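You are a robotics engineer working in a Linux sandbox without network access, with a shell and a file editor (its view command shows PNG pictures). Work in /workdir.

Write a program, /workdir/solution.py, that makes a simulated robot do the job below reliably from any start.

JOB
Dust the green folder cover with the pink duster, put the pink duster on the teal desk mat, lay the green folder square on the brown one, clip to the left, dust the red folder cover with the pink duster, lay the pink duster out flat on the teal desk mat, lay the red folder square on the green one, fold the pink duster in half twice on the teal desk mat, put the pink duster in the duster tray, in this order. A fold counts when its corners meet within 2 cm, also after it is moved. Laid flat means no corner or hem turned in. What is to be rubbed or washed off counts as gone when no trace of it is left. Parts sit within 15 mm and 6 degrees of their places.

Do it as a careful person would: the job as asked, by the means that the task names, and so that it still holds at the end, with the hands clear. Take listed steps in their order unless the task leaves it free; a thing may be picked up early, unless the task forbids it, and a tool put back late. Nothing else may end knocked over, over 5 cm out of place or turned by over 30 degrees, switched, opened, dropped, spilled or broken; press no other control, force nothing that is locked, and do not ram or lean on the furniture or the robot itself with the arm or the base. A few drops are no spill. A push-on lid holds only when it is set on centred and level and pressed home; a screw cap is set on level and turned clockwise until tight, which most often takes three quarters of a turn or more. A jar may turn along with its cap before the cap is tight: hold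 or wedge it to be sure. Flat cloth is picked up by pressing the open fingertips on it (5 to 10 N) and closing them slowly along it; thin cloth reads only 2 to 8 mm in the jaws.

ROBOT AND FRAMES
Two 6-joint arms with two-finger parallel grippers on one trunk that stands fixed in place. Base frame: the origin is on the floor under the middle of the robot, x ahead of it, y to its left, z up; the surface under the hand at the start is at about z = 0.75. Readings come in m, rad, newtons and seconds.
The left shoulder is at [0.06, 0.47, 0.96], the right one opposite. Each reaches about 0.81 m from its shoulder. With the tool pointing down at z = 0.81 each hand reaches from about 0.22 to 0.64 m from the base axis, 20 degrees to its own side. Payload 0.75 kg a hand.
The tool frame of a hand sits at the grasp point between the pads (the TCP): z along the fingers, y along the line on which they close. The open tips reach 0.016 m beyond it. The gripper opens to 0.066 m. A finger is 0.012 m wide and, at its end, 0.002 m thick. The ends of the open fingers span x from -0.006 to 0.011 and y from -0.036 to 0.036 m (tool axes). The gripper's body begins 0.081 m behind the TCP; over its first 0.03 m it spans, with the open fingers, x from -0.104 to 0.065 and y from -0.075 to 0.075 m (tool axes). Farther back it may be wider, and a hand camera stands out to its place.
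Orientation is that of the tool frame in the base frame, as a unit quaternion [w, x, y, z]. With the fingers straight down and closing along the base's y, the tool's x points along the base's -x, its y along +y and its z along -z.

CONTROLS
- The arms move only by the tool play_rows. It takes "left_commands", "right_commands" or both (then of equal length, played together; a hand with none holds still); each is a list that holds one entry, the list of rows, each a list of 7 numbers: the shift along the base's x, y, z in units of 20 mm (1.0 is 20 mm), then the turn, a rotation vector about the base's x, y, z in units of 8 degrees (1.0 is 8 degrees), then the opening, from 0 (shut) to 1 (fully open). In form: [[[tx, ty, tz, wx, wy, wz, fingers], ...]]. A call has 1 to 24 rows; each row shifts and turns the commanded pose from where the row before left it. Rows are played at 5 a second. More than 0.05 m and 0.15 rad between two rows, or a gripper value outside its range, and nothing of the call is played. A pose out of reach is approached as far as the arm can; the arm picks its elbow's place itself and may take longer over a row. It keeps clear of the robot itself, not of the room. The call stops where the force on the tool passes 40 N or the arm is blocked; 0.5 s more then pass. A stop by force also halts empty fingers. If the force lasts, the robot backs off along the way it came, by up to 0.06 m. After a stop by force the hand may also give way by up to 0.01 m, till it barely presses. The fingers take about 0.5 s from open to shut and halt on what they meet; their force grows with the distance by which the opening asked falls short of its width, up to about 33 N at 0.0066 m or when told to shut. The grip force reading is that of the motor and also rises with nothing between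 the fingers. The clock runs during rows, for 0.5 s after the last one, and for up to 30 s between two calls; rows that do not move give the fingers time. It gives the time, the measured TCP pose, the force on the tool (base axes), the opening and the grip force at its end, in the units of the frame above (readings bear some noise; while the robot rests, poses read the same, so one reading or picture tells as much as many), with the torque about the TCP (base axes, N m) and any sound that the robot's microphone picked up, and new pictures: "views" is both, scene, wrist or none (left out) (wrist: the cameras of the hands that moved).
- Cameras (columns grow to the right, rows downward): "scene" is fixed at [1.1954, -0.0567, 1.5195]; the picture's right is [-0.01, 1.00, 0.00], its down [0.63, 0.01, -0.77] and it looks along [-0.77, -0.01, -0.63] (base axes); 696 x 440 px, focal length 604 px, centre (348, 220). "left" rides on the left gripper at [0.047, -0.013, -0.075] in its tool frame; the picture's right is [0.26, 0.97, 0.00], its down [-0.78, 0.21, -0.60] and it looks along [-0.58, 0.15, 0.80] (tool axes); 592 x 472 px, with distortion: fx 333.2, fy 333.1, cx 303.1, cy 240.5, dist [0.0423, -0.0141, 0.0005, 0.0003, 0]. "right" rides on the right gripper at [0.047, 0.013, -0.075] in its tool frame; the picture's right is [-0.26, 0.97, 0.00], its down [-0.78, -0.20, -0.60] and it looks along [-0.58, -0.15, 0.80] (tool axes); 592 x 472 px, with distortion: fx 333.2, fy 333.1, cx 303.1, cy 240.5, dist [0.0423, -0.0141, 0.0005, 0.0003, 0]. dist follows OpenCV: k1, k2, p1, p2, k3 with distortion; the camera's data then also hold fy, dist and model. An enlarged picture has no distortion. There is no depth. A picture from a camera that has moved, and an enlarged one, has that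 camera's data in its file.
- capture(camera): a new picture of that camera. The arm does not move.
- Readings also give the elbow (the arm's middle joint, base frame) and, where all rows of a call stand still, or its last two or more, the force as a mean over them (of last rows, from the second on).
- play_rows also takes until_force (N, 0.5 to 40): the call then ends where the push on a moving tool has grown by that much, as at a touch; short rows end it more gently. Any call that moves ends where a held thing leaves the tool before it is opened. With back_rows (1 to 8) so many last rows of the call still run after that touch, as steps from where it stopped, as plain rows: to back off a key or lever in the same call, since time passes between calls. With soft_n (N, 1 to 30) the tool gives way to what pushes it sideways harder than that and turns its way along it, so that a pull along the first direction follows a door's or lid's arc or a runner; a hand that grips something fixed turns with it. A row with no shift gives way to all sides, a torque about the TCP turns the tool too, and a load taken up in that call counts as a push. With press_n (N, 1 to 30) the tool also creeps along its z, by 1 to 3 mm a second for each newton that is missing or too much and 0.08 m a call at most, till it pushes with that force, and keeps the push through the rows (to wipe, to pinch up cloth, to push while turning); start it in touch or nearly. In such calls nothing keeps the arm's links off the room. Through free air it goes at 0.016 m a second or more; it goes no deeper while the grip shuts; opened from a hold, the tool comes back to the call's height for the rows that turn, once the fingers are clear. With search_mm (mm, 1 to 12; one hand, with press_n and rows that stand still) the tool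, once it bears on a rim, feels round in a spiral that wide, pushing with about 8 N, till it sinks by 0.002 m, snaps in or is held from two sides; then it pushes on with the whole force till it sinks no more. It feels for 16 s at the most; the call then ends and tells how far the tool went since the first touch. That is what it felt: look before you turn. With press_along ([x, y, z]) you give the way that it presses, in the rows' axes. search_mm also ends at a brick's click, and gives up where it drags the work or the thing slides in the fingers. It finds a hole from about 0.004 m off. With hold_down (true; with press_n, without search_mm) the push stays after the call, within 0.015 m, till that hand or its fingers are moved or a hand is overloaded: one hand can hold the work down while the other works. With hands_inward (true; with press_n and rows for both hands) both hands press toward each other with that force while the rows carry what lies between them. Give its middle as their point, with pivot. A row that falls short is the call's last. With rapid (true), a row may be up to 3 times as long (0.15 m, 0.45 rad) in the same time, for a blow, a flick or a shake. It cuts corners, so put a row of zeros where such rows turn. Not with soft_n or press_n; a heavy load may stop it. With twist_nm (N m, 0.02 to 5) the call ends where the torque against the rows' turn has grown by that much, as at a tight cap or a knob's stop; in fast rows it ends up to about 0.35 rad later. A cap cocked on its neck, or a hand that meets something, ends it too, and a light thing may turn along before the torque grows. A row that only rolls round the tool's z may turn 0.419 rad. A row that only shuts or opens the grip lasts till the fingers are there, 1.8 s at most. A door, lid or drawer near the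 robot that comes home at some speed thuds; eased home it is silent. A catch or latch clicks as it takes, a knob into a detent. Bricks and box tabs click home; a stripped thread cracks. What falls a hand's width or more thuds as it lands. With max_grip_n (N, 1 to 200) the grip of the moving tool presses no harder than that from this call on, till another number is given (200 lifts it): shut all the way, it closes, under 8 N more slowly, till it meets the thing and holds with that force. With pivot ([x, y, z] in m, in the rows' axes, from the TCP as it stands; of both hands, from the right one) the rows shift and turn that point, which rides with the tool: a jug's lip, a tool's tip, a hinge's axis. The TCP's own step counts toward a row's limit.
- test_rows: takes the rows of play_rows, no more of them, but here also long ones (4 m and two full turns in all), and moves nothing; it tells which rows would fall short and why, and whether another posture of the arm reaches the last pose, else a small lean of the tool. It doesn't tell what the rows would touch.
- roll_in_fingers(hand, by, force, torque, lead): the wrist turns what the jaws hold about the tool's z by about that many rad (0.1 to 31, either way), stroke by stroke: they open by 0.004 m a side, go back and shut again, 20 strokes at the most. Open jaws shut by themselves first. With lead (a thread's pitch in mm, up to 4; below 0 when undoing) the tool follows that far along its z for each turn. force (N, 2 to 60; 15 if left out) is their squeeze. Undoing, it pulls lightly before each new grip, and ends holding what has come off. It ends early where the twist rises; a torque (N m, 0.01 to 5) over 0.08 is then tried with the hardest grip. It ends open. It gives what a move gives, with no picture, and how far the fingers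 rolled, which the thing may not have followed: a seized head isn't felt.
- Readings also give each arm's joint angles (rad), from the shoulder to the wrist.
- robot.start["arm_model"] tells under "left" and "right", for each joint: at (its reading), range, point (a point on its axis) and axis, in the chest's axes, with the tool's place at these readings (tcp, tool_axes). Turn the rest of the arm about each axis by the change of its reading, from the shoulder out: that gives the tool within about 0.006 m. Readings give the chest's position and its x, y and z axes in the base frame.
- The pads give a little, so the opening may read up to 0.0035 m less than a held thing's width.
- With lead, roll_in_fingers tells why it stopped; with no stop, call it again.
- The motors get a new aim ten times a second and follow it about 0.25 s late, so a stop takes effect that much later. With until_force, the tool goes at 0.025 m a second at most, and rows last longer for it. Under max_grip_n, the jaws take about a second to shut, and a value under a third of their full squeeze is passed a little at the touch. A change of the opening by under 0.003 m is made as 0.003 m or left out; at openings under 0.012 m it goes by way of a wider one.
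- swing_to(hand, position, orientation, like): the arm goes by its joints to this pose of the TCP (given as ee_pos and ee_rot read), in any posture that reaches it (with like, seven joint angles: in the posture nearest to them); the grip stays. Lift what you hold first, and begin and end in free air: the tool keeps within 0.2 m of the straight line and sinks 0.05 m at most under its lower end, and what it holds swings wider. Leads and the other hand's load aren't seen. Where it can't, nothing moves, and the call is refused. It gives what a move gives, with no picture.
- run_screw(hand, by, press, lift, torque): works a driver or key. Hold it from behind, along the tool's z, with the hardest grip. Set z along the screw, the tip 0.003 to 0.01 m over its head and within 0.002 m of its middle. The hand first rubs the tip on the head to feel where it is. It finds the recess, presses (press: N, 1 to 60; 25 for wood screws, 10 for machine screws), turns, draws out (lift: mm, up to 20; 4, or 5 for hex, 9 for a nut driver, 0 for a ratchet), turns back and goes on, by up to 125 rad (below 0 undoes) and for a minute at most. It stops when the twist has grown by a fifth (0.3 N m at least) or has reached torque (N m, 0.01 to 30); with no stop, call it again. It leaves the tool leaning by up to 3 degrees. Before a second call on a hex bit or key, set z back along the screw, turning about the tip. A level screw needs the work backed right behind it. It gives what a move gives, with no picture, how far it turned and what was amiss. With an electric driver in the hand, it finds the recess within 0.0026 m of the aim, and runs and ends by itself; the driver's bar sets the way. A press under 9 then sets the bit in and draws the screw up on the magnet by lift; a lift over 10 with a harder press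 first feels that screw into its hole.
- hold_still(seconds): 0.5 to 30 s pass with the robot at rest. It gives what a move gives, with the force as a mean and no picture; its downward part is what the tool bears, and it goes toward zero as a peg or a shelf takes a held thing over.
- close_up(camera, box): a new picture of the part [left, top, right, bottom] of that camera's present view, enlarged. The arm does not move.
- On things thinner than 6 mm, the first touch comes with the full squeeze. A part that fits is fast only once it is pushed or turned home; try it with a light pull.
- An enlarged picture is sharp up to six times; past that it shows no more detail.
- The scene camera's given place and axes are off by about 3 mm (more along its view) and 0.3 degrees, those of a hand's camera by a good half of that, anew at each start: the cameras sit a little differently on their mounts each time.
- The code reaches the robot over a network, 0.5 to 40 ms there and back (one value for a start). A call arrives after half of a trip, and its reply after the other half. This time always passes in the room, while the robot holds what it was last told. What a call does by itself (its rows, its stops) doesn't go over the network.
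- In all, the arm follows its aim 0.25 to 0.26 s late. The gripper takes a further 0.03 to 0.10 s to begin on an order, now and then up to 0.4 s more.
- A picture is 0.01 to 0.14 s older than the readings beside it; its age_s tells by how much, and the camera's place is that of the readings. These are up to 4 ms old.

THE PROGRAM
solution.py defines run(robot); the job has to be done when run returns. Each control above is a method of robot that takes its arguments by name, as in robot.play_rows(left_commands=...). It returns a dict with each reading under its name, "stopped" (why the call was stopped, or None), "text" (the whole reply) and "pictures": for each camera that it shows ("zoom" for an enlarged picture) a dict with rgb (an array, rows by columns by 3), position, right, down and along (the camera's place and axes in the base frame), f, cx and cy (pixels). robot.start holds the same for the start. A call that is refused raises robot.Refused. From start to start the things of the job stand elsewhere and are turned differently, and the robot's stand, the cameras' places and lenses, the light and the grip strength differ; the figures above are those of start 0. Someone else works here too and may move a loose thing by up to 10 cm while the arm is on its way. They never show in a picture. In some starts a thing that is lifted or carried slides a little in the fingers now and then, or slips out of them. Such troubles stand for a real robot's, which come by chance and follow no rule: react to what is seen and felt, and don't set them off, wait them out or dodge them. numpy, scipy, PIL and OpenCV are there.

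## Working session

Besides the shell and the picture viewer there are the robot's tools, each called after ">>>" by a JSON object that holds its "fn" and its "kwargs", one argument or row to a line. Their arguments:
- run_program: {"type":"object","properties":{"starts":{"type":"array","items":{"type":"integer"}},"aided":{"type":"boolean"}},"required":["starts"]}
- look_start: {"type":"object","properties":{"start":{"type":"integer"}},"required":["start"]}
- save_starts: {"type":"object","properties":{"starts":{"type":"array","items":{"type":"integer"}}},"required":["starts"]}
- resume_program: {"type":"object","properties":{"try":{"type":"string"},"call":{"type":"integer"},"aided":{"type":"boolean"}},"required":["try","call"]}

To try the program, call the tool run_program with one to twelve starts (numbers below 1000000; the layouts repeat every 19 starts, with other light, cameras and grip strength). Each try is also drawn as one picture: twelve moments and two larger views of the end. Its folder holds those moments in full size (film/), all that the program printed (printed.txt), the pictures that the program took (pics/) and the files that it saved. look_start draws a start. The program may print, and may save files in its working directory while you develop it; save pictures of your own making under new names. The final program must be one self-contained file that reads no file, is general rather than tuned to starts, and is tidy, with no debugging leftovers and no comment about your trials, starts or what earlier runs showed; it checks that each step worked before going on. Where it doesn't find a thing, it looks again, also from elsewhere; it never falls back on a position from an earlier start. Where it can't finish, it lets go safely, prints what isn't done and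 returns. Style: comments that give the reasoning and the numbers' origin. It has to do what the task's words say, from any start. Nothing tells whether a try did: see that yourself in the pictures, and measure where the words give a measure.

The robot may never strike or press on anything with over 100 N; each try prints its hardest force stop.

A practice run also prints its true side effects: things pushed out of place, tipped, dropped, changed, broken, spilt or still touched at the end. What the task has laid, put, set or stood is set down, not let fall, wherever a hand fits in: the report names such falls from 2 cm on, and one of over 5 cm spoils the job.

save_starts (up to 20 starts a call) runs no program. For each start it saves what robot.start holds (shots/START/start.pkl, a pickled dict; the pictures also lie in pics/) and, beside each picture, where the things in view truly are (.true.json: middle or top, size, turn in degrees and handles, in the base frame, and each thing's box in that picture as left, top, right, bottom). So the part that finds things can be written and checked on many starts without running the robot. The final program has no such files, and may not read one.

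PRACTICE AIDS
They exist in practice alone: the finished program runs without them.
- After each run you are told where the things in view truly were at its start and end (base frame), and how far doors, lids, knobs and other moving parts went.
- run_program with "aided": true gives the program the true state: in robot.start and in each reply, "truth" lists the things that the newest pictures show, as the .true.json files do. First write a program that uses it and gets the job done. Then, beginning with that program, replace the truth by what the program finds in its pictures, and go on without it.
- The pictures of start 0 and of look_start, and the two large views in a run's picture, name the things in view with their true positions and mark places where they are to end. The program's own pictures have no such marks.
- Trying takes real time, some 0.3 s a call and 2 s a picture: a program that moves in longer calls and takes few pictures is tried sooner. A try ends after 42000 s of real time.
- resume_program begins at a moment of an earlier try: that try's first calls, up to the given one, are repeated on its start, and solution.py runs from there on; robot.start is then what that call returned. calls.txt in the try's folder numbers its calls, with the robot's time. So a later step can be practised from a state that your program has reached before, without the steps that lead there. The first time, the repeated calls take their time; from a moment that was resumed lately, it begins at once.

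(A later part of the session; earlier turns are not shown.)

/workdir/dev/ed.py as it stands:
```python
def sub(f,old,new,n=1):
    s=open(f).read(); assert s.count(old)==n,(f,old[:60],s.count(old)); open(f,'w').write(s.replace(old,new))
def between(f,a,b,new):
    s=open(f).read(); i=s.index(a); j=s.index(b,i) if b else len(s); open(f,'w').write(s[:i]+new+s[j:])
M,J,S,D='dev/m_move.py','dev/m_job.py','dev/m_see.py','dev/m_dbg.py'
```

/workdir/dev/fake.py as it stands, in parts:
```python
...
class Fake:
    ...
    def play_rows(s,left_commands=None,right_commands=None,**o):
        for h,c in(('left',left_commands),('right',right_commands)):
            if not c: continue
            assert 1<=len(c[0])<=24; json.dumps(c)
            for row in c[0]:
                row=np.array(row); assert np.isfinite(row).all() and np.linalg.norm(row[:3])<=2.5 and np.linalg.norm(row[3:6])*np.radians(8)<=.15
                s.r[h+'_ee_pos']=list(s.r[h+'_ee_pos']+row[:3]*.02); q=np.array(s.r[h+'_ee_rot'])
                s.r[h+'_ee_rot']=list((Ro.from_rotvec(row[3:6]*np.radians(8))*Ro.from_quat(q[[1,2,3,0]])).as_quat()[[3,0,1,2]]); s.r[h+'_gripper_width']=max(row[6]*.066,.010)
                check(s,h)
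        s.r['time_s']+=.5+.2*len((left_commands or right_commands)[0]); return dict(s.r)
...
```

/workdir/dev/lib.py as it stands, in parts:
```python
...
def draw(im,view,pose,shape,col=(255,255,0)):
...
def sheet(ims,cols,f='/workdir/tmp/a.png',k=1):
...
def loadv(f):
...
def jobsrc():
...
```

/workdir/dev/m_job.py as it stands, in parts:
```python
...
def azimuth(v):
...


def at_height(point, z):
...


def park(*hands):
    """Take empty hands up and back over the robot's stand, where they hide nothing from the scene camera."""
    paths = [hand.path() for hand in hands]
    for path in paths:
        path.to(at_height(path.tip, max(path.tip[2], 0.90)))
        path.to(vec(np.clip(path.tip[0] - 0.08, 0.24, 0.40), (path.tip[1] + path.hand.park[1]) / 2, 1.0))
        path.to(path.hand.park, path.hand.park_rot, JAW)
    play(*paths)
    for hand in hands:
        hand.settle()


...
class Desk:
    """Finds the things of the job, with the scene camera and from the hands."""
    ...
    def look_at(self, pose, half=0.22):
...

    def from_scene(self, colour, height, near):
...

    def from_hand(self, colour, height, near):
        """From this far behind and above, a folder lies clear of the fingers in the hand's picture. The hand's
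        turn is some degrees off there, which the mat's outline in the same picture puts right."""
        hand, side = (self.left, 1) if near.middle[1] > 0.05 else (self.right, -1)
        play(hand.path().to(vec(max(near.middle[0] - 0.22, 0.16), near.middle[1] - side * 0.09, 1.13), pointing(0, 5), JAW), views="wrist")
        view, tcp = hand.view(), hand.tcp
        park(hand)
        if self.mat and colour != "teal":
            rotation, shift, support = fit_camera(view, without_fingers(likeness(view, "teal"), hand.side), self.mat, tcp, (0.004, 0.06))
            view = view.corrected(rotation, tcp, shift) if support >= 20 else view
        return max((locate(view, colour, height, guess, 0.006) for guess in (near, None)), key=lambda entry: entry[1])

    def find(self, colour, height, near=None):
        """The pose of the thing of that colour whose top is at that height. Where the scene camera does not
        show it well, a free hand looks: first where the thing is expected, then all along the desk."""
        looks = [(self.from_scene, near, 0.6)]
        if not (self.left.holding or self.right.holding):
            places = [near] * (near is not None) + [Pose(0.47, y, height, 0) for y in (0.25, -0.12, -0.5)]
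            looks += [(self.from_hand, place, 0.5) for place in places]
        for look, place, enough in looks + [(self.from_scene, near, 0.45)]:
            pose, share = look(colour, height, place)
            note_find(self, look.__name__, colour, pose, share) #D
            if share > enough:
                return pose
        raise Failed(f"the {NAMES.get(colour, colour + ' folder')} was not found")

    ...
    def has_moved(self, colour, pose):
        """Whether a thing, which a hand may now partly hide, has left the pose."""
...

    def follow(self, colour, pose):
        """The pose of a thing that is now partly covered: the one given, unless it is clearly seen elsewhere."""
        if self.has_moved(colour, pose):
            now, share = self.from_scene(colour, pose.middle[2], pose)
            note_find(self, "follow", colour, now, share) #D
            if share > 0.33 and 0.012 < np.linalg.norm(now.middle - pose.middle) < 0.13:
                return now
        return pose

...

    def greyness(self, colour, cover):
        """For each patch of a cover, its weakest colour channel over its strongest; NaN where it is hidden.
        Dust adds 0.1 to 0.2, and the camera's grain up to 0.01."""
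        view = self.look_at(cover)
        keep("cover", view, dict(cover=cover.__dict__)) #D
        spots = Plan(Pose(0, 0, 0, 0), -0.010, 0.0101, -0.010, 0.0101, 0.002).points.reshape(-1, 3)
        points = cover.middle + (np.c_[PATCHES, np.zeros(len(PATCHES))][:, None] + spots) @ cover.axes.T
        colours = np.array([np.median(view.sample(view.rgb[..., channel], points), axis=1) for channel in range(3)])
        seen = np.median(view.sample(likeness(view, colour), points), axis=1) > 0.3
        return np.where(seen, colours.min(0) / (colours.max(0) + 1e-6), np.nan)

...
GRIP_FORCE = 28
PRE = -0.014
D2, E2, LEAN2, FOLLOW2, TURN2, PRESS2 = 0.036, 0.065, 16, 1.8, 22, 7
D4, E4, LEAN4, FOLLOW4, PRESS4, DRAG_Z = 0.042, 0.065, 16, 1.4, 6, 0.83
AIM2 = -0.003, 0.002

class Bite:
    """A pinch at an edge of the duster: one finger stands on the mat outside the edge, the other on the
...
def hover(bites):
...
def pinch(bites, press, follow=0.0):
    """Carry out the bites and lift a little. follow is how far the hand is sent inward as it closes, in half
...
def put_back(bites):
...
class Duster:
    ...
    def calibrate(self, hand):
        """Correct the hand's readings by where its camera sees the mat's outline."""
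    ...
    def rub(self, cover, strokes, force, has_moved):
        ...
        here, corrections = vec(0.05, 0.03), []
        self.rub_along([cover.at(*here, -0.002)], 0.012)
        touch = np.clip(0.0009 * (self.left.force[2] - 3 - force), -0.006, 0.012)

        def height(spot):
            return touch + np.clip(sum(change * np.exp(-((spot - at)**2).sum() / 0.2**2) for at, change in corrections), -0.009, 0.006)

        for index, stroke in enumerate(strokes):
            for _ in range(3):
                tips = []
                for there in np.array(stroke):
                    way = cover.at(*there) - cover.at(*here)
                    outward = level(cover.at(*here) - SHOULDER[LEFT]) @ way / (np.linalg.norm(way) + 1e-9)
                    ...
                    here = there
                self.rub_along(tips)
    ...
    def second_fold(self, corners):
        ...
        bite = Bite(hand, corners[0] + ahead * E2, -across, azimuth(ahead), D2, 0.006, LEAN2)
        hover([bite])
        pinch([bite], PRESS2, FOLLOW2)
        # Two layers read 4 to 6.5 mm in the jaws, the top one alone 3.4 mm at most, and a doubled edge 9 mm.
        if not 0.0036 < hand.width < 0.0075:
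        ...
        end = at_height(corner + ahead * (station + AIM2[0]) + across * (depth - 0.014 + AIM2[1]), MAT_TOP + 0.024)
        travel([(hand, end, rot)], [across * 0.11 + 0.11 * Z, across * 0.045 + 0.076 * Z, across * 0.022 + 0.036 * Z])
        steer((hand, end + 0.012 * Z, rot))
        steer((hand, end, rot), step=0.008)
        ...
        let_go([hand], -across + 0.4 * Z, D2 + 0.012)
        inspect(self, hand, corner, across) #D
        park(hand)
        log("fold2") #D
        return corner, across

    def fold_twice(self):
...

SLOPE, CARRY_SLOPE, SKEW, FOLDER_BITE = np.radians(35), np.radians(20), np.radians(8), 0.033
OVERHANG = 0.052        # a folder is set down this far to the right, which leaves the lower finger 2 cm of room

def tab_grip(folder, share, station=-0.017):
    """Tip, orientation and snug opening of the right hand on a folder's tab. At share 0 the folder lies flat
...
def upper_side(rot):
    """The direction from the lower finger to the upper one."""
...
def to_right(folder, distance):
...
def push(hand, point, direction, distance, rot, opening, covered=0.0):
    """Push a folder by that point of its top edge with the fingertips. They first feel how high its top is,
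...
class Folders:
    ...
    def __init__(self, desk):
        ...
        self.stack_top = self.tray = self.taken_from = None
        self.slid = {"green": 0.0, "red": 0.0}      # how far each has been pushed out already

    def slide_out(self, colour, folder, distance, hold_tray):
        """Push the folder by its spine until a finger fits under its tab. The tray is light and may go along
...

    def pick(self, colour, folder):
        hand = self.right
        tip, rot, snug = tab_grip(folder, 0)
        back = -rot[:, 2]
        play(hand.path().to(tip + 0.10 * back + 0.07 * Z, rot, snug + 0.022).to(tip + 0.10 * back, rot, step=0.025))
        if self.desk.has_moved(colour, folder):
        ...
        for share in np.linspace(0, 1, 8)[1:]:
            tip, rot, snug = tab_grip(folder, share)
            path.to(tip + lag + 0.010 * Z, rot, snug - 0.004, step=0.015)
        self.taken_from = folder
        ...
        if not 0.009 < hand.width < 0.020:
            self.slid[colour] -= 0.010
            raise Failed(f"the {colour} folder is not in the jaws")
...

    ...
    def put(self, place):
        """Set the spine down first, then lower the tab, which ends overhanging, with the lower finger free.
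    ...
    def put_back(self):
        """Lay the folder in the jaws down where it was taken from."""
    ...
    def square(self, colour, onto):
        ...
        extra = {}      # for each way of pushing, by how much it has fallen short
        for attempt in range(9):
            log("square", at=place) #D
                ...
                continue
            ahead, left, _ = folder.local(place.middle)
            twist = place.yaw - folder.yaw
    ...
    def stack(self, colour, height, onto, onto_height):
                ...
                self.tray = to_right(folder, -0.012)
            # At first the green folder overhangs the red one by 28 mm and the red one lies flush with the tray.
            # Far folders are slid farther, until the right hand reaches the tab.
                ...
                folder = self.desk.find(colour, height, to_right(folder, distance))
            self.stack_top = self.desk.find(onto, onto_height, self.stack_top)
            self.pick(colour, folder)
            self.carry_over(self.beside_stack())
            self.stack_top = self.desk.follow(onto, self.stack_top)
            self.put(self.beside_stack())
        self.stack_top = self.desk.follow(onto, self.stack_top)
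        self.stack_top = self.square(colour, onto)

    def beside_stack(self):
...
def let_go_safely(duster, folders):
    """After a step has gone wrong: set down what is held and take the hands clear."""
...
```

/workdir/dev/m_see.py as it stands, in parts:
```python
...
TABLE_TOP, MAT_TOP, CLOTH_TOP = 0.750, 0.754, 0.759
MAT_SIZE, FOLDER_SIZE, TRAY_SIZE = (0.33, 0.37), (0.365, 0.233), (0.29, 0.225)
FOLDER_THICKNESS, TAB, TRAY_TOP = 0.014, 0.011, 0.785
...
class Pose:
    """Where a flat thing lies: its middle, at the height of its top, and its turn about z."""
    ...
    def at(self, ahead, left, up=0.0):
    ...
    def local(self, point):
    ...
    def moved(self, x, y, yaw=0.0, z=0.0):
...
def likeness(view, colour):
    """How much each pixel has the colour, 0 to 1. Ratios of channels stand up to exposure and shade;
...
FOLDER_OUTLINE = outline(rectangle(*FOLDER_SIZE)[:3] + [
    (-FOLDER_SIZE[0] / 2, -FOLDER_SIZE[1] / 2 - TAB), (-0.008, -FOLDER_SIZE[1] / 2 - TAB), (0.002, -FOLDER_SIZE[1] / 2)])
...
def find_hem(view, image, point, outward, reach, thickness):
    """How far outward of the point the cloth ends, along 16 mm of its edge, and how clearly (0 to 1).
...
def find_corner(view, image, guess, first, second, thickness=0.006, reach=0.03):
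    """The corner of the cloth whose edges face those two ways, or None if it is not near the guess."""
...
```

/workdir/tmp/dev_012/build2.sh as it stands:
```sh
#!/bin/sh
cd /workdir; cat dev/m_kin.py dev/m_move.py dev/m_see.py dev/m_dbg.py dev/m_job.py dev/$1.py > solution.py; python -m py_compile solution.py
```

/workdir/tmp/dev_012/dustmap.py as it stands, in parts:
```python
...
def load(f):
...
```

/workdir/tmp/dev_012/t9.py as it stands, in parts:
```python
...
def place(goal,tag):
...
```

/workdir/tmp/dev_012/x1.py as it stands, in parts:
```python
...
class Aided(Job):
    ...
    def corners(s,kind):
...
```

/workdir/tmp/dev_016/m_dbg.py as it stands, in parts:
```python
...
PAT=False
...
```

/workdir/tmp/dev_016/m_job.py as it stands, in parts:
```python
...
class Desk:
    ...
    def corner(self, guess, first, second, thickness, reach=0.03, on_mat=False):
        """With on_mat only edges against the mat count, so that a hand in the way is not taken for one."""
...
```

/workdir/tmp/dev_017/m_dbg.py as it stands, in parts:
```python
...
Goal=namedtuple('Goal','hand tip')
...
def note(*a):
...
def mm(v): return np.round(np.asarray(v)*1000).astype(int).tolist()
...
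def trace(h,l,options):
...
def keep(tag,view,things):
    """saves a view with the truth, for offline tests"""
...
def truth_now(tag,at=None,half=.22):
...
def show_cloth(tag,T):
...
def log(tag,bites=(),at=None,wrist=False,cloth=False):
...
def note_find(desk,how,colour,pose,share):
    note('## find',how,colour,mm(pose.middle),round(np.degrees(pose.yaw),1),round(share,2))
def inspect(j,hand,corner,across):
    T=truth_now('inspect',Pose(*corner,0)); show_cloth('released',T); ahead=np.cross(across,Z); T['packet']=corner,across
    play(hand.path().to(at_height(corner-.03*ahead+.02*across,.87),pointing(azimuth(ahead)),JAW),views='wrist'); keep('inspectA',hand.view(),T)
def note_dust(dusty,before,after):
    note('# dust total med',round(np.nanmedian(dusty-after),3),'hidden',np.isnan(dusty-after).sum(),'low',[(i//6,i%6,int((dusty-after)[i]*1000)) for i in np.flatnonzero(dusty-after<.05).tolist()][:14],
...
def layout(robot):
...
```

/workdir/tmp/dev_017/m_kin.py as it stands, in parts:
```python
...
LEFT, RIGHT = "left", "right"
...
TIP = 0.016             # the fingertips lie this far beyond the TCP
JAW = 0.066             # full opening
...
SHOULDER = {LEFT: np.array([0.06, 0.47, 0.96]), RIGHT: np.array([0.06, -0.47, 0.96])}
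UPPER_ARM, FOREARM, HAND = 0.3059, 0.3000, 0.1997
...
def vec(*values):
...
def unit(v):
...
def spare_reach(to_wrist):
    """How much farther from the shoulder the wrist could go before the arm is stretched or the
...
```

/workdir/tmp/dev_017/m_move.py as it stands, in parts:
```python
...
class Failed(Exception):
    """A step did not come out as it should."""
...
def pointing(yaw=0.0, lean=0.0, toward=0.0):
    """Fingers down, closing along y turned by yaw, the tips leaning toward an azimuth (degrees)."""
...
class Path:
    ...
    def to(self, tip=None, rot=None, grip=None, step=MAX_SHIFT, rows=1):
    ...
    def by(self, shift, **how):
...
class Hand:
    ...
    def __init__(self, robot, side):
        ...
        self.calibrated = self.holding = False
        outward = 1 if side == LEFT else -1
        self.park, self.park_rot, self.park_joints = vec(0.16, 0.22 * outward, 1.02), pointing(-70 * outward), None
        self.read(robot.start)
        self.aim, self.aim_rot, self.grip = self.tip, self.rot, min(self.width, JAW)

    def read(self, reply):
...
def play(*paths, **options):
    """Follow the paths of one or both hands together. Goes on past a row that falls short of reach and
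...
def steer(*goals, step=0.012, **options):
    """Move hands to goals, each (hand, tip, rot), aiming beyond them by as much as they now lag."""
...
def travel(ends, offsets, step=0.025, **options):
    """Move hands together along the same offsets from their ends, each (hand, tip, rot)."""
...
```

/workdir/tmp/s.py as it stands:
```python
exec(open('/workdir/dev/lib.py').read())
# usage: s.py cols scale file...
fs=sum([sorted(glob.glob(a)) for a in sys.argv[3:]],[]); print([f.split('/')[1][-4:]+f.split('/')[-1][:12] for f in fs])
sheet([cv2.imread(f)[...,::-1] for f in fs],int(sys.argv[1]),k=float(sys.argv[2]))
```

View /workdir/tmp/a.png

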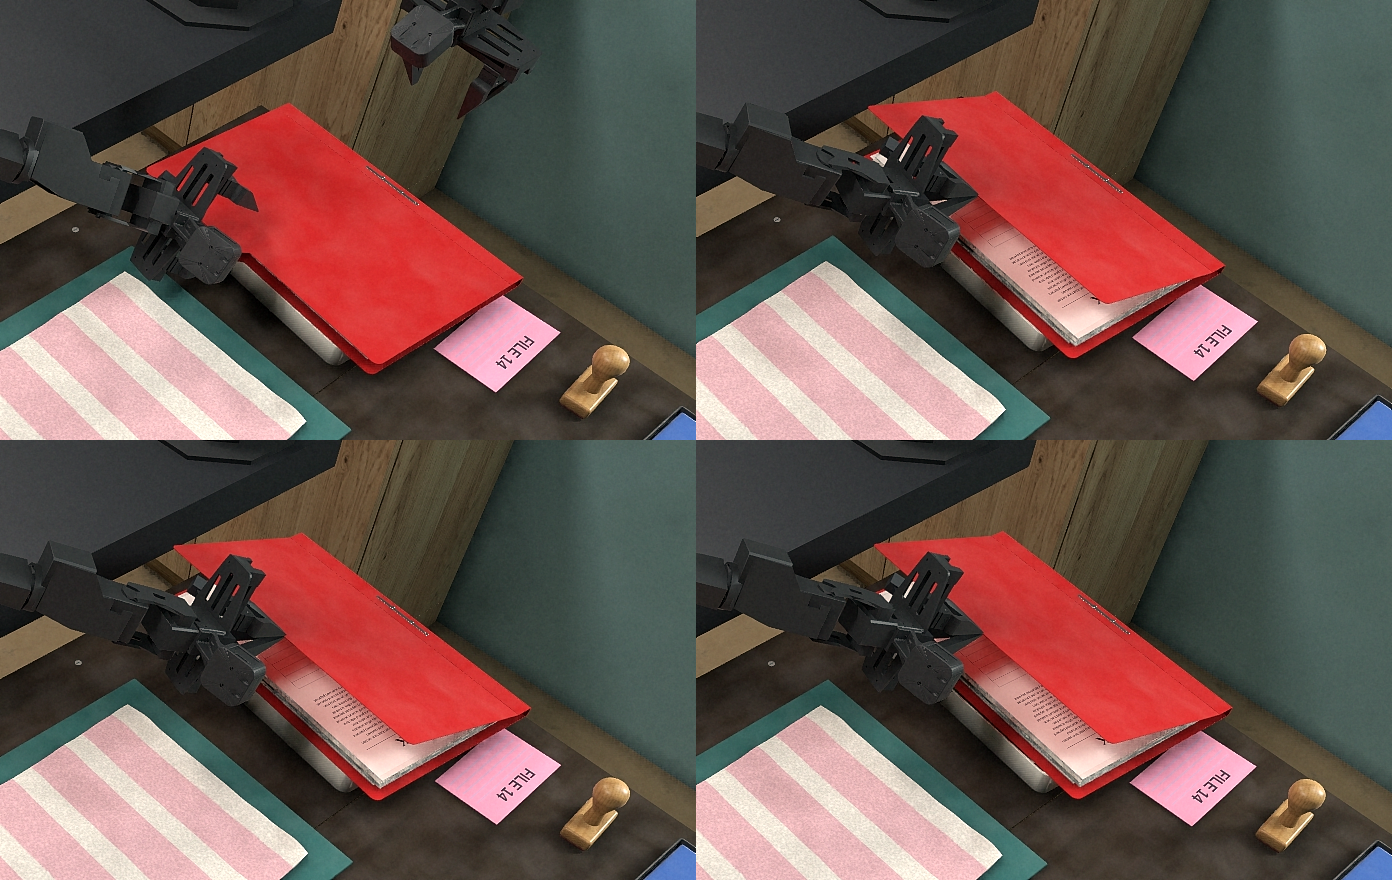

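```bash
cd /workdir; awk '/### lay the red/,/### fold/' runs/017_start2026/trace.txt | grep -E "^#" | cut -c1-110; python tmp/s.py 3 .8 'runs/017_start2026/v02[0-9]*_[cls][aoq][rwu]*.png'
```

```text
### lay the red folder on the green one
## find from_scene red [485 283 799] 2.3 0.98
# moved? red [0 0 0] 0.91
## find from_scene red [492 233 799] 1.9 0.99
## find from_scene green [486 -432 792] 0.8 0.84
# moved? red [0 1 0] 0.91
# moved? green [0 -1 0] 0.45
# moved? green [0 -1 0] 0.35
## find from_scene red [388 -428 806] -50.2 0.84
# spine -3
## find from_scene red [437 -343 806] -14.6 0.98
# spine 0
## find from_scene red [453 -415 806] 4.7 0.95
# spine 0
## find from_scene red [480 -411 806] 5.0 0.9
# spine 0
## find from_scene red [473 -437 806] 0.3 0.87
# spine 0
## find from_scene red [486 -435 806] 0.7 0.84
# spine 0
### fold the duster twice
['2026v021_carried', '2026v022_lowered', '2026v023_square_', '2026v024_square_', '2026v025_square_', '2026v026_square_', '2026v027_square_', '2026v028_square_']
```

View /workdir/tmp/a.png

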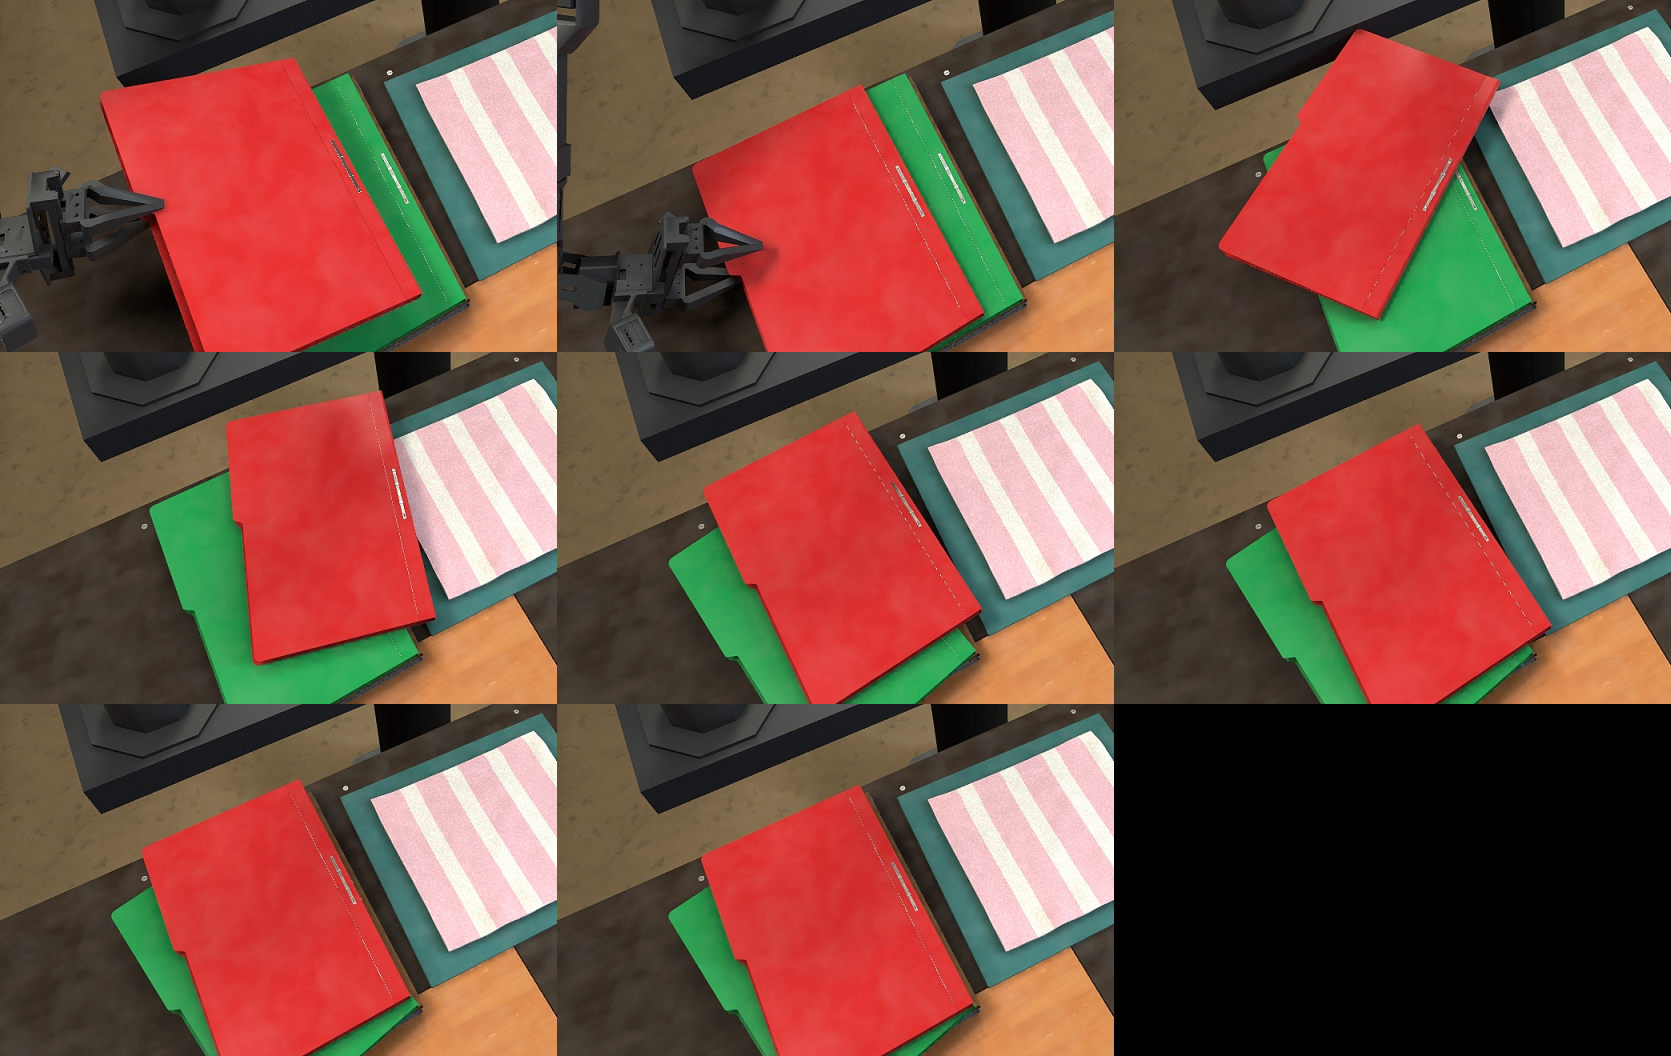

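```bash
cd /workdir && cat > tmp/park.py <<'E'
exec(open('/workdir/dev/lib.py').read())
cams={}
for f in glob.glob('shots/*/pics/000_scene.json'): cams[f.split('/')[1]]=np.array(json.load(open(f))['position'])
for f in glob.glob('runs/01[567]*/v*_scene.pkl'): cams[f.split('/')[1][9:]]=pickle.load(open(f,'rb'))['view']['position']
def arm(side,tip):
    sh=SHOULDER[side]; w=tip+.216*Z; d=w-sh; L=np.linalg.norm(d); n=unit(np.cross(np.cross(d,Z),d)); e=sh+d/2+n*np.sqrt(.303**2-L*L/4)
    return np.r_[np.linspace(tip+.06*Z,w,4),np.linspace(w,e,5)[1:],np.linspace(e,sh,4)[1:]]
spots=np.array([(x,y,.77) for x in np.linspace(.27,.66,5) for y in np.linspace(-.6,.4,11)])
def hidden(cam,side,tip):
    r=spots-cam; r/=np.linalg.norm(r,axis=1,keepdims=True)
    return (np.linalg.norm(np.cross((arm(side,tip)-cam)[:,None],r),axis=-1).min(0)<.07).sum()
for k,c in sorted(cams.items(),key=lambda e:np.arctan2(e[1][1],e[1][0]-.45)):
    H=[[int(hidden(c,s,vec(x,y*o,z))) for x,y,z in((.16,.22,1.02),(.26,.62,1.05),(.16,.72,1.02),(.3,.47,1.1))] for s,o in((LEFT,1),(RIGHT,-1))]
    if H[0][0] or H[1][0]: print(k,(c*100).round(),H)
print(len(cams))
E
python tmp/park.py; for s in 2016 2021; do cat runs/017_start$s/printed.txt | cut -c1-100 | head -3; done; python tmp/s.py 3 .8 'runs/017_start20[12][16]/v00[67]_laid*.png'
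```

```text
2016 [-16.  33. 160.] [[21, 0, 0, 0], [5, 0, 0, 0]]
1903 [-45.  46. 180.] [[20, 6, 7, 5], [6, 0, 0, 0]]
2021 [-53.  46. 167.] [[13, 7, 6, 5], [5, 0, 0, 0]]
83
Could not put the duster on the mat: the duster does not lie flat
Could not put the duster on the mat: the duster does not lie flat
Could not put the duster on the mat: the duster does not lie flat
Could not put the duster on the mat: the duster does not lie flat
Could not put the duster on the mat: the duster does not lie flat
Could not put the duster on the mat: the duster does not lie flat
['2016v006_laid_sc', '2026v006_laid_sc']
```

View /workdir/tmp/a.png

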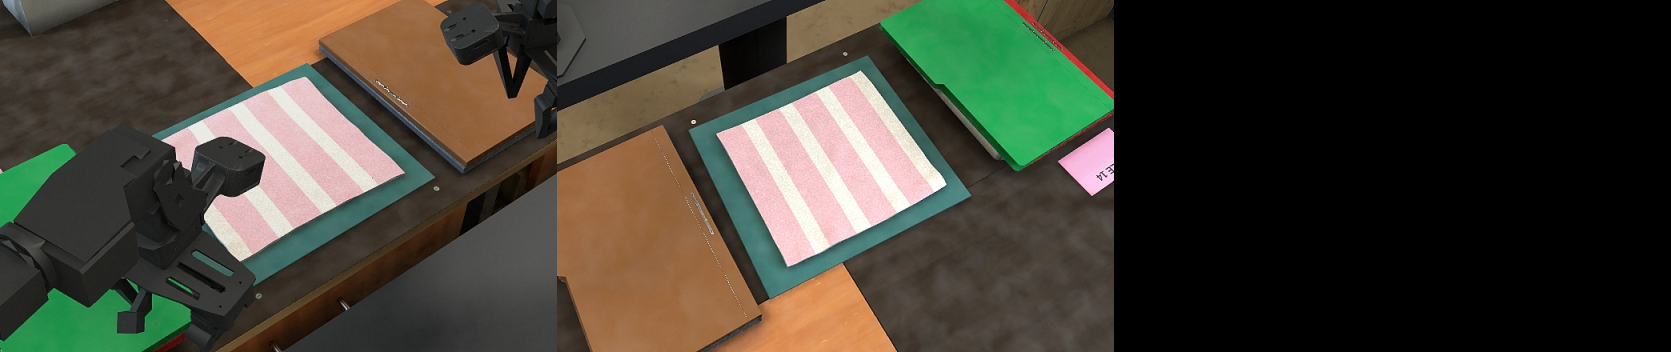

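```bash
cd /workdir && cat > tmp/e1.py <<'E'
exec(open('dev/ed.py').read())
# parking
sub(M,'''        outward = 1 if side == LEFT else -1
        self.park, self.park_rot, self.park_joints = vec(0.16, 0.22 * outward, 1.02), pointing(-70 * outward), None
''','''        # The hand waits where it hides nothing from the scene camera: in front of the trunk,
        # or out to its side if that camera looks over the robot's shoulder.
        from_behind = robot.start["pictures"]["scene"]["position"][0] < 0.15
        x, y, z, yaw = (0.26, 0.62, 1.05, 30) if from_behind else (0.16, 0.22, 1.02, -70)
        outward = 1 if side == LEFT else -1
        self.park, self.park_rot, self.park_joints = vec(x, y * outward, z), pointing(yaw * outward), None
''')
sub(J,'"""Take empty hands up and back over the robot\'s stand, where they hide nothing from the scene camera."""','"""Take empty hands up and back to their waiting places."""')
sub(J,'(self.from_scene, near, 0.45)]','(self.from_scene, near, 0.38)]')
# follow / protrusion
between(J,'    def follow(self','    def greyness','''    def follow(self, colour, pose, least=0.012):
        """The pose of a thing that is now partly covered: the one given, unless it is clearly seen
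        at least that far from it."""
        if self.has_moved(colour, pose):
            now, share = self.from_scene(colour, pose.middle[2], pose)
            note_find(self, "follow", colour, now, share) #D
            if share > 0.33 and least < np.linalg.norm(now.middle - pose.middle) < 0.13:
                return now
        return pose

    def protrusion(self, colour, pose):
        """Where a covered folder shows most beyond its outline at that pose: the point of its edge, the
        outward direction and how far. The brown one is judged by its spine alone, as wood is brown too."""
        view = self.look_at(pose)
        image, (u, v) = likeness(view, colour), vec(*FOLDER_SIZE) / 2
        sides = [(pose.left, [(-0.14, v), (0, v), (0.14, v)]), (-pose.left, [(-0.14, -v - TAB), (0.14, -v)]),
                 (pose.ahead, [(u, -0.08), (u, 0.08)]), (-pose.ahead, [(-u, -0.08), (-u, 0.08)])]
        worst = pose.middle, pose.left, 0.0
        for outward, stations in sides[:1] if colour == "brown" else sides:
            points = np.array([pose.at(*station) for station in stations])
            offsets, clarities = np.transpose([find_hem(view, image, point, outward, 0.05, FOLDER_THICKNESS) for point in points])
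            offsets = offsets * (clarities > 0.35) * (offsets > 0)
            # Weighting by the offsets picks the middle of a shifted side, and the end of a turned one.
            weights = offsets / (offsets.sum() + 1e-9)
            if weights @ offsets > worst[2]:
                worst = weights @ (points + np.outer(offsets, outward)), outward, weights @ offsets
        return worst

''')
sub(J,'np.radians(8), 0.033\nOVERHANG = 0.052 ','np.radians(8), 0.038\nOVERHANG = 0.056 ')
sub(J,'''        self.slid = {"green": 0.0, "red": 0.0}      # how far each has been pushed out already
''','''        self.slid = {"green": 0.0, "red": 0.0}      # how far each has been pushed out already
        self.missed = {"green": 0, "red": 0}        # how often the jaws have not got it whole
''')
between(J,'    def slide_out(self','    def pick(self','''    def push_spine(self, colour, folder, distance):
        """Push the folder to the right. The tray is light and may go along with the red folder, which lies
        right on it; so the right hand's lower fingertip then stands against the tray's wall."""
        _, rot, _ = tab_grip(folder, 0)
        pusher, hold_tray = pointing(np.degrees(folder.yaw) - 90), colour == "red"
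        paths = [self.left.path().to(folder.at(-0.05, 0.15, 0.20), pusher, JAW)]
        wall = folder.at(-0.05, self.slid[colour] - FOLDER_SIZE[1] / 2 - TAB, -FOLDER_THICKNESS - 0.025)
        block = wall - 0.005 * folder.left + upper_side(rot) * JAW / 2
        if hold_tray:
            paths.append(self.right.path().to(block - 0.09 * folder.left + 0.10 * Z, rot, JAW).to(block - 0.05 * folder.left + 0.015 * Z, rot, step=0.025))
        play(*paths)
        if self.desk.has_moved(colour, folder):
            raise Failed(f"the {colour} folder was moved")
        if hold_tray:
            steer((self.right, block - 0.025 * folder.left + 0.003 * Z, rot))
            steer((self.right, block, rot), step=0.008)
        push(self.left, folder.at(0, FOLDER_SIZE[1] / 2), -folder.left, distance, pusher, JAW)
        log("slid", at=folder) #D
        if hold_tray:
            play(self.right.path().by(-0.08 * folder.left + 0.008 * Z, step=0.015))
        park(self.left, self.right)

    def slide_out(self, colour, folder):
        """Slide the folder until a finger fits under its tab; returns where it then lies. At first the green
        one overhangs the red one by 28 mm, and the red one lies flush with the tray."""
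        start, short = to_right(folder, -self.slid[colour]), 0.0
        least = min((0.046 if colour == "red" else 0.032) + 0.008 * self.missed[colour], 0.062)
        # Far folders are slid farther, until the right hand reaches the tab, but not so far that they could tip.
        for goal in np.arange(least, 0.066, 0.004):
            tip, rot, _ = tab_grip(to_right(start, goal), 0)
            if spare_reach(tip - (TIP + HAND) * rot[:, 2] - SHOULDER[RIGHT]) > 0.004:
                break
        for _ in range(3):
            distance = goal - self.slid[colour]
            if distance < 0.007:
                break
            self.push_spine(colour, folder, distance + short)
            was, folder = folder, self.desk.find(colour, folder.middle[2], to_right(folder, distance))
            gained = np.clip(-was.local(folder.middle)[1], 0, distance + 0.03)
            self.slid[colour] += gained
            short = np.clip(short + distance - gained, 0, 0.010)
        return folder

''')
sub(J,'''        hand = self.right
        tip, rot, snug = tab_grip(folder, 0)
        back = -rot[:, 2]
        play(hand.path().to(tip + 0.10 * back + 0.07 * Z, rot, snug + 0.022)''','''        """Take the folder by its tab, deeper after each miss, and lift it."""
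        hand, aim = self.right, to_right(folder, -0.005 * self.missed[colour])
        tip, rot, snug = tab_grip(aim, 0)
        back = -rot[:, 2]
        play(hand.path().to(tip + 0.10 * back + 0.07 * Z, rot, snug + 0.019)''')
sub(J,'''            tip, rot, snug = tab_grip(folder, share)
            path.to(tip + lag + 0.010 * Z''','''            tip, rot, snug = tab_grip(aim, share)
            path.to(tip + lag + 0.010 * Z''')
sub(J,'self.slid[colour] -= 0.010','self.missed[colour] += 1')
between(J,'        for _ in range(3):\n            if (hand.tip - hand.aim + lag)','        park(hand)\n\n    def put_back(self)','''        for _ in range(6):
            # Going down, the joints' friction reads as up to 5 N.
            if hand.force[2] > 6.5:
                break
            play(hand.path().by(-0.006 * Z))
        log("lowered", at=place) #D
        path = hand.path().to(at_height(hand.aim, hand.tip[2] + 0.007), rows=2)
        play(path.by(-0.07 * place.left, step=0.012).by(0.10 * Z - 0.015 * place.left))
''')
between(J,'        for attempt in range(9):','            ahead, left, _ = folder.local','''        for attempt in range(14):
            log("square", at=place) #D
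            ahead, left, _ = folder.local(place.middle)
            point, outward, dragged = self.desk.protrusion(onto, under)
            note("# protrudes", round(dragged * 1000), outward.round()) #D
            if dragged > 0.010 and attempt < 9:
                # It has taken the lower one along, which is pushed back.
                rot = pointing(np.degrees(under.yaw) + 90 * (abs(outward @ under.left) > 0.5))
                push(self.right, point, -outward, dragged, rot, 0.03, FOLDER_THICKNESS)
                folder = folder.moved(*(-outward * dragged)[:2])
                if outward @ under.left > 0.5 and left > 0.003 - dragged:
                    # It has caught on the lower one's hinge seam, and needs a run-up to get over that.
                    push(self.right, folder.at(0, FOLDER_SIZE[1] / 2), -folder.left, 0.025, rot, JAW)
                    folder = to_right(folder, 0.025)
                park(self.right)
                folder = self.desk.find(colour, place.middle[2], folder)
                continue
''')
sub(J,'''                continue
            ahead, left, _ = folder.local(place.middle)
''','''                continue
''')
sub(J,'left > 0.003 - dragged','left + dragged > 0.012')
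between(J,'            # At first the green folder overhangs','            self.stack_top = self.desk.find(onto, onto_height, self.stack_top)','            folder = self.slide_out(colour, folder)\n')
sub(J,'''            self.stack_top = self.desk.follow(onto, self.stack_top)
            self.put(self.beside_stack())
        self.stack_top = self.desk.follow(onto, self.stack_top)
''','''            # The carried folder hides and shades much of the stack, so only a large move is believed.
            self.stack_top = self.desk.follow(onto, self.stack_top, 0.025)
            self.put(self.beside_stack())
        # The bottom of the stack may stay where it is now; a folder that has shifted on it is pushed back.
        self.stack_top = self.desk.follow(onto, self.stack_top, 0.008 if onto == "brown" else 0.030)
''')
# second fold
sub(J,'PRE = -0.014','PRE = -0.011')
sub(J,'AIM2 = -0.003, 0.002','AIM2 = -0.008, -0.008\nPAT = 0.003, 0.002')
sub(J,'''        hover([bite])
        pinch([bite], PRESS2, FOLLOW2)
''','''        # The hand's readings are off differently here, so it takes its bearings anew.
        play(hand.path().to(bite.tip + vec(-0.06, 0, 0.19), bite.rot, JAW).to(bite.tip + vec(-0.04, 0, 0.11), bite.rot, step=0.025), views="wrist")
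        self.calibrate(hand)
        view = hand.view()
        offset, clarity = find_hem(view, likeness(view, "pale"), corners[0] + ahead * E2, across, 0.012, 0.006)
        note("# hem", round(offset * 1000, 1), round(clarity, 2)) #D
        log("look2", wrist=[hand]) #D
        bite = Bite(hand, corners[0] + ahead * E2 + across * offset * (clarity > 0.35), -across, azimuth(ahead), D2, 0.006, LEAN2)
        pinch([bite], PRESS2, FOLLOW2)
''')
sub(J,'''        travel([(hand, end, rot)], [across * 0.11 + 0.11 * Z, across * 0.045 + 0.076 * Z, across * 0.022 + 0.036 * Z])
''','''        travel([(hand, end, rot)], [across * 0.11 + 0.11 * Z, across * 0.045 + 0.076 * Z], views="wrist")
        self.calibrate(hand)
        log("over2", wrist=[hand]) #D
        travel([(hand, end, rot)], [across * 0.022 + 0.036 * Z])
''')
sub(J,'''        inspect(self, hand, corner, across) #D
        park(hand)
        log("fold2") #D
        return corner, across
''','''        self.even_up(corner, across)
        park(hand)
        log("fold2") #D
        return corner, across

    def look_at_packet(self, corner, across):
        """The outermost corner of the packet's hems as the right hand sees it, or None."""
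        hand, ahead = self.right, np.cross(across, Z)
        play(hand.path().to(at_height(corner - 0.04 * ahead + 0.02 * across, 0.87), pointing(azimuth(ahead)), JAW), views="wrist")
        self.calibrate(hand)
        view = hand.view()
        seen = find_corner(view, likeness(view, "pale"), at_height(corner - 0.010 * across, MAT_TOP + 0.018), -ahead, -across, 0.0)
        inspect(self, hand, corner, across, seen) #D
        return seen

    def pat(self, point, direction, protrusion):
        """With the sides of both open fingers, push what protrudes beyond that point of an edge back to it."""
        hand, rot = self.right, pointing(azimuth(direction))
        end = at_height(point - direction * 0.006, MAT_TOP + 0.004)
        start = end - direction * (max(protrusion, 0) + 0.022)
        play(hand.path().to(start + 0.05 * Z, rot, JAW, step=0.035))
        steer((hand, start + 0.016 * Z, rot))
        steer((hand, start + 0.004 * Z + 0.006 * direction, rot), step=0.008)
        steer((hand, end - 0.007 * direction, rot), step=0.008)
        log("patting", [Goal(hand, end)]) #D
        steer((hand, end, rot), step=0.008)
        log("patting", [Goal(hand, end)]) #D
        play(hand.path().by(-0.03 * direction + 0.008 * Z, step=0.015).by(0.06 * Z))
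        log("patted") #D

    def even_up(self, corner, across):
        """Pat the hems, which were laid a little too far, flush with the bottom corner."""
        ahead = np.cross(across, Z)
        seen = self.look_at_packet(corner, across)
        beyond = corner - seen if seen is not None else 0.02 * (ahead + across)
        self.pat(corner + ahead * (0.012 + JAW / 2) - across * PAT[1], across, beyond @ across)
        self.pat(corner + across * (0.010 + JAW / 2) - ahead * PAT[0], ahead, beyond @ ahead)
        self.look_at_packet(corner, across)
''')
between(D,'def inspect(','def note_dust','''def inspect(j,hand,corner,across,seen):
    T=truth_now('inspect',Pose(*corner,0)); show_cloth('inspect',T); ahead=np.cross(across,Z); T['packet']=corner,across
    keep('inspectA',hand.view(),T); note('# seen',None if seen is None else mm([(seen-corner)@ahead,(seen-corner)@across]),'across',across[:2].round(3),'corner',mm(corner[:2]-G.get('bias',np.zeros(3))[:2]))
''')
E
python tmp/e1.py && cat > dev/x5.py <<'E'

def choose(steps,duster,folders):
    k=layout(duster.desk.robot)
    n={1:0,2:1,3:2,4:3,5:4,6:5,9:6,10:7,11:8,13:9,15:10,16:11}.get(k,k)
    globals().update(PAT=[(.005,.005),(0,-.001),(-.005,-.007)][n%3],AIM2=[(-.006,-.005),(-.011,-.013)][n//3%2])
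    note('# variant',k,PAT,AIM2)
    steps={a:b for a,b in steps.items() if not a.startswith('dust') and a not in('put the duster on the mat','lay the duster out flat')}
    def soft(f):
        def g():
            for _ in range(2):
                try: return f()
                except Failed as e: note(traceback.format_exc()); print('soft',e); let_go_safely(duster,folders)
        return g
    for a in steps:
        if 'folder' in a: steps[a]=soft(steps[a])
    return steps
E
sh dev/build2.sh xf && python dev/fake.py 0 10 13 2>&1 | tail -30
cat > tmp/tpro.py <<'E'
exec(open('/workdir/dev/lib.py').read()); jobsrc()
import re
for d in sorted(glob.glob('runs/017*')):
    fs=sorted(glob.glob(d+'/v*_square_scene.png')); under=None; i=0; onto=None; out=[]
    for l in open(d+'/trace.txt'):
        if l.startswith('### lay the green'): onto='brown'
        if l.startswith('### lay the red'): onto='green'
        m=re.match(r'## find (\w+) (\w+) \[(.*)\] (\S+) (\S+)',l)
        if m and m[2]==onto and m[1]!='follow': x,y,z=[int(a)/1000 for a in m[3].split()]; under=Pose(x,y,z,np.radians(float(m[4])))
        if l.startswith('# spine') and len(l.split())==3 and i<len(fs):
            v,_=loadv(fs[i]); i+=1; k=Desk.__new__(Desk); k.look_at=lambda p:v
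            p,o,dd=k.protrusion(onto,under); out.append(f"{onto[0]}{dd*1000:.0f}"+(f"{under.local(p)[:2].round(2).tolist()}" if dd>.007 else ''))
    print(d[-4:],*out)
E
python tmp/tpro.py
```

```text
    ('r', 'hold_aside', '[]') ([0.24, -0.19, 0.91], [0.9, -0.2, 2.5, 0.4, 0.3, -1.0])
    ('l', 'lay_down', '[]') ([0.52, -0.06, 1.08], [-0.9, 0.6, 1.1, -0.1, 0.2, 0.7])
    ('l', 'lay_by_corner', '[]') ([0.41, -0.19, 1.15], [-1.1, 0.8, 0.6, 0.0, 0.3, 0.4])
    ('l', 'lay_by_corner', 'far') ([0.43, -0.22, 1.14], [-1.1, 1.1, 0.2, 0.0, 0.3, 0.5])
    ('l', 'lay_by_corner', '[3]') ([0.43, -0.23, 1.04], [-1.1, 1.1, 0.6, 3.1, 0.2, -2.7])
    ('l', 'into_tray', '[]') ([0.3, -0.12, 0.99], [-1.2, 0.5, 1.4, -0.0, 0.2, -0.6])
    ('l', 'into_tray', '[1, 5]') ([0.38, -0.25, 0.88], [-1.2, 1.2, 0.6, 2.2, 0.1, -3.0])
    ('l', '?', '[1]') ([0.38, -0.25, 0.89], [-1.2, 1.2, 0.6, 2.2, 0.1, -3.0])
    ('l', '?', '[]') ([0.37, -0.24, 0.9], [-1.2, 1.1, 0.8, 2.6, 0.2, 2.9])
    ('l', 'park', '[3]') ([0.26, 0.04, 1.01], [-1.2, -0.0, 2.3, 3.1, 0.4, 2.4])
    ('l', 'park', '[]') ([0.25, 0.05, 1.02], [-1.1, -0.1, 2.3, -3.0, 0.3, 2.3])
  soft dust is left on the green cover
  soft the duster does not lie flat
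  soft the green folder is not on the stack
  soft the red folder was not found
  soft the duster does not lie flat
  soft the red folder was not found
  soft the duster does not lie flat
  soft x
  soft x
  soft the folded duster's end did not come up whole
  soft the folded duster is not where it was laid
Done.
13 t 1906
    ('r', 'rub', '[]') ([0.53, 0.14, 0.89], [0.9, 1.1, 0.7, 0.6, 0.2, -1.2])
    ('r', 'hold_aside', '[]') ([0.53, 0.14, 0.91], [0.9, 1.1, 0.7, 0.6, 0.2, -1.2])
    ('r', 'pick', '[]') ([0.49, 0.14, 0.81], [0.9, 1.2, 0.9, 2.2, 0.3, -1.0])
    ('r', 'pick', '[1]') ([0.49, 0.15, 0.8], [0.9, 1.2, 0.8, 2.2, 0.2, -0.9])
    ('l', 'lay_by_corner', 'far') ([0.57, -0.11, 1.14], [-0.9, 1.0, 0.4, 0.2, 0.3, 0.7])
    ('l', 'lay_by_corner', '[]') ([0.57, -0.11, 1.11], [-0.9, 0.9, 0.6, 0.9, 0.0, -0.1])
2015 b0 b0 g2 g2 g2 g2 g2
2016
2017 b0 b0 g1 g0 g0
2021
2022 b0 b0 b0 b0 g1 g2 g1
2024 b0 b0 g0 g0
2025 b0 b0 g0 g0 g0 g0 g0
2026 b0 b0 g0 g2 g4 g6 g6 g6
2027 b0 b0 b0 b0 b0 g0 g0 g0 g0 g0 g0
2028 b0 b0 b0 b0 b0
2030 b0 b0 b0 b0
2031 b0 b0 b0 b0 b0 g0 g0 g0 g0 g0
```

```bash
cd /workdir && cat > tmp/t1.py <<'E'
exec(open('/workdir/dev/lib.py').read()); jobsrc()
v,_=loadv(sorted(glob.glob('runs/017_start2026/v*_square_scene.png'))[-1]); pose=Pose(.486,-.432,.792,np.radians(.8))
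im=likeness(v,'green'); u,w=vec(*FOLDER_SIZE)/2
for o,st in [(pose.left, [(-0.14, w), (0, w), (0.14, w)]), (-pose.left, [(-0.14, -w - TAB), (0.14, -w)]),(pose.ahead, [(u, -0.08), (u, 0.08)]), (-pose.ahead, [(-u, -0.08), (-u, 0.08)])]:
    print(o,[np.round(np.array(find_hem(v,im,pose.at(*s),o,.05,.014))*[1000,10]) for s in st])
r=np.clip(v.rgb,0,255).astype('u1').copy(); draw(r,v,pose,FOLDER_OUTLINE); sheet([r,im*255],2)
E
python tmp/t1.py
```

```text
[-0.  1.  0.] [array([-50.,   0.]), array([-50.,   0.]), array([-50.,   0.])]
[ 0. -1. -0.] [array([46.,  1.]), array([-50.,   0.])]
[1. 0. 0.] [array([-50.,   0.]), array([6., 8.])]
[-1. -0. -0.] [array([-50.,   0.]), array([-50.,   0.])]
```

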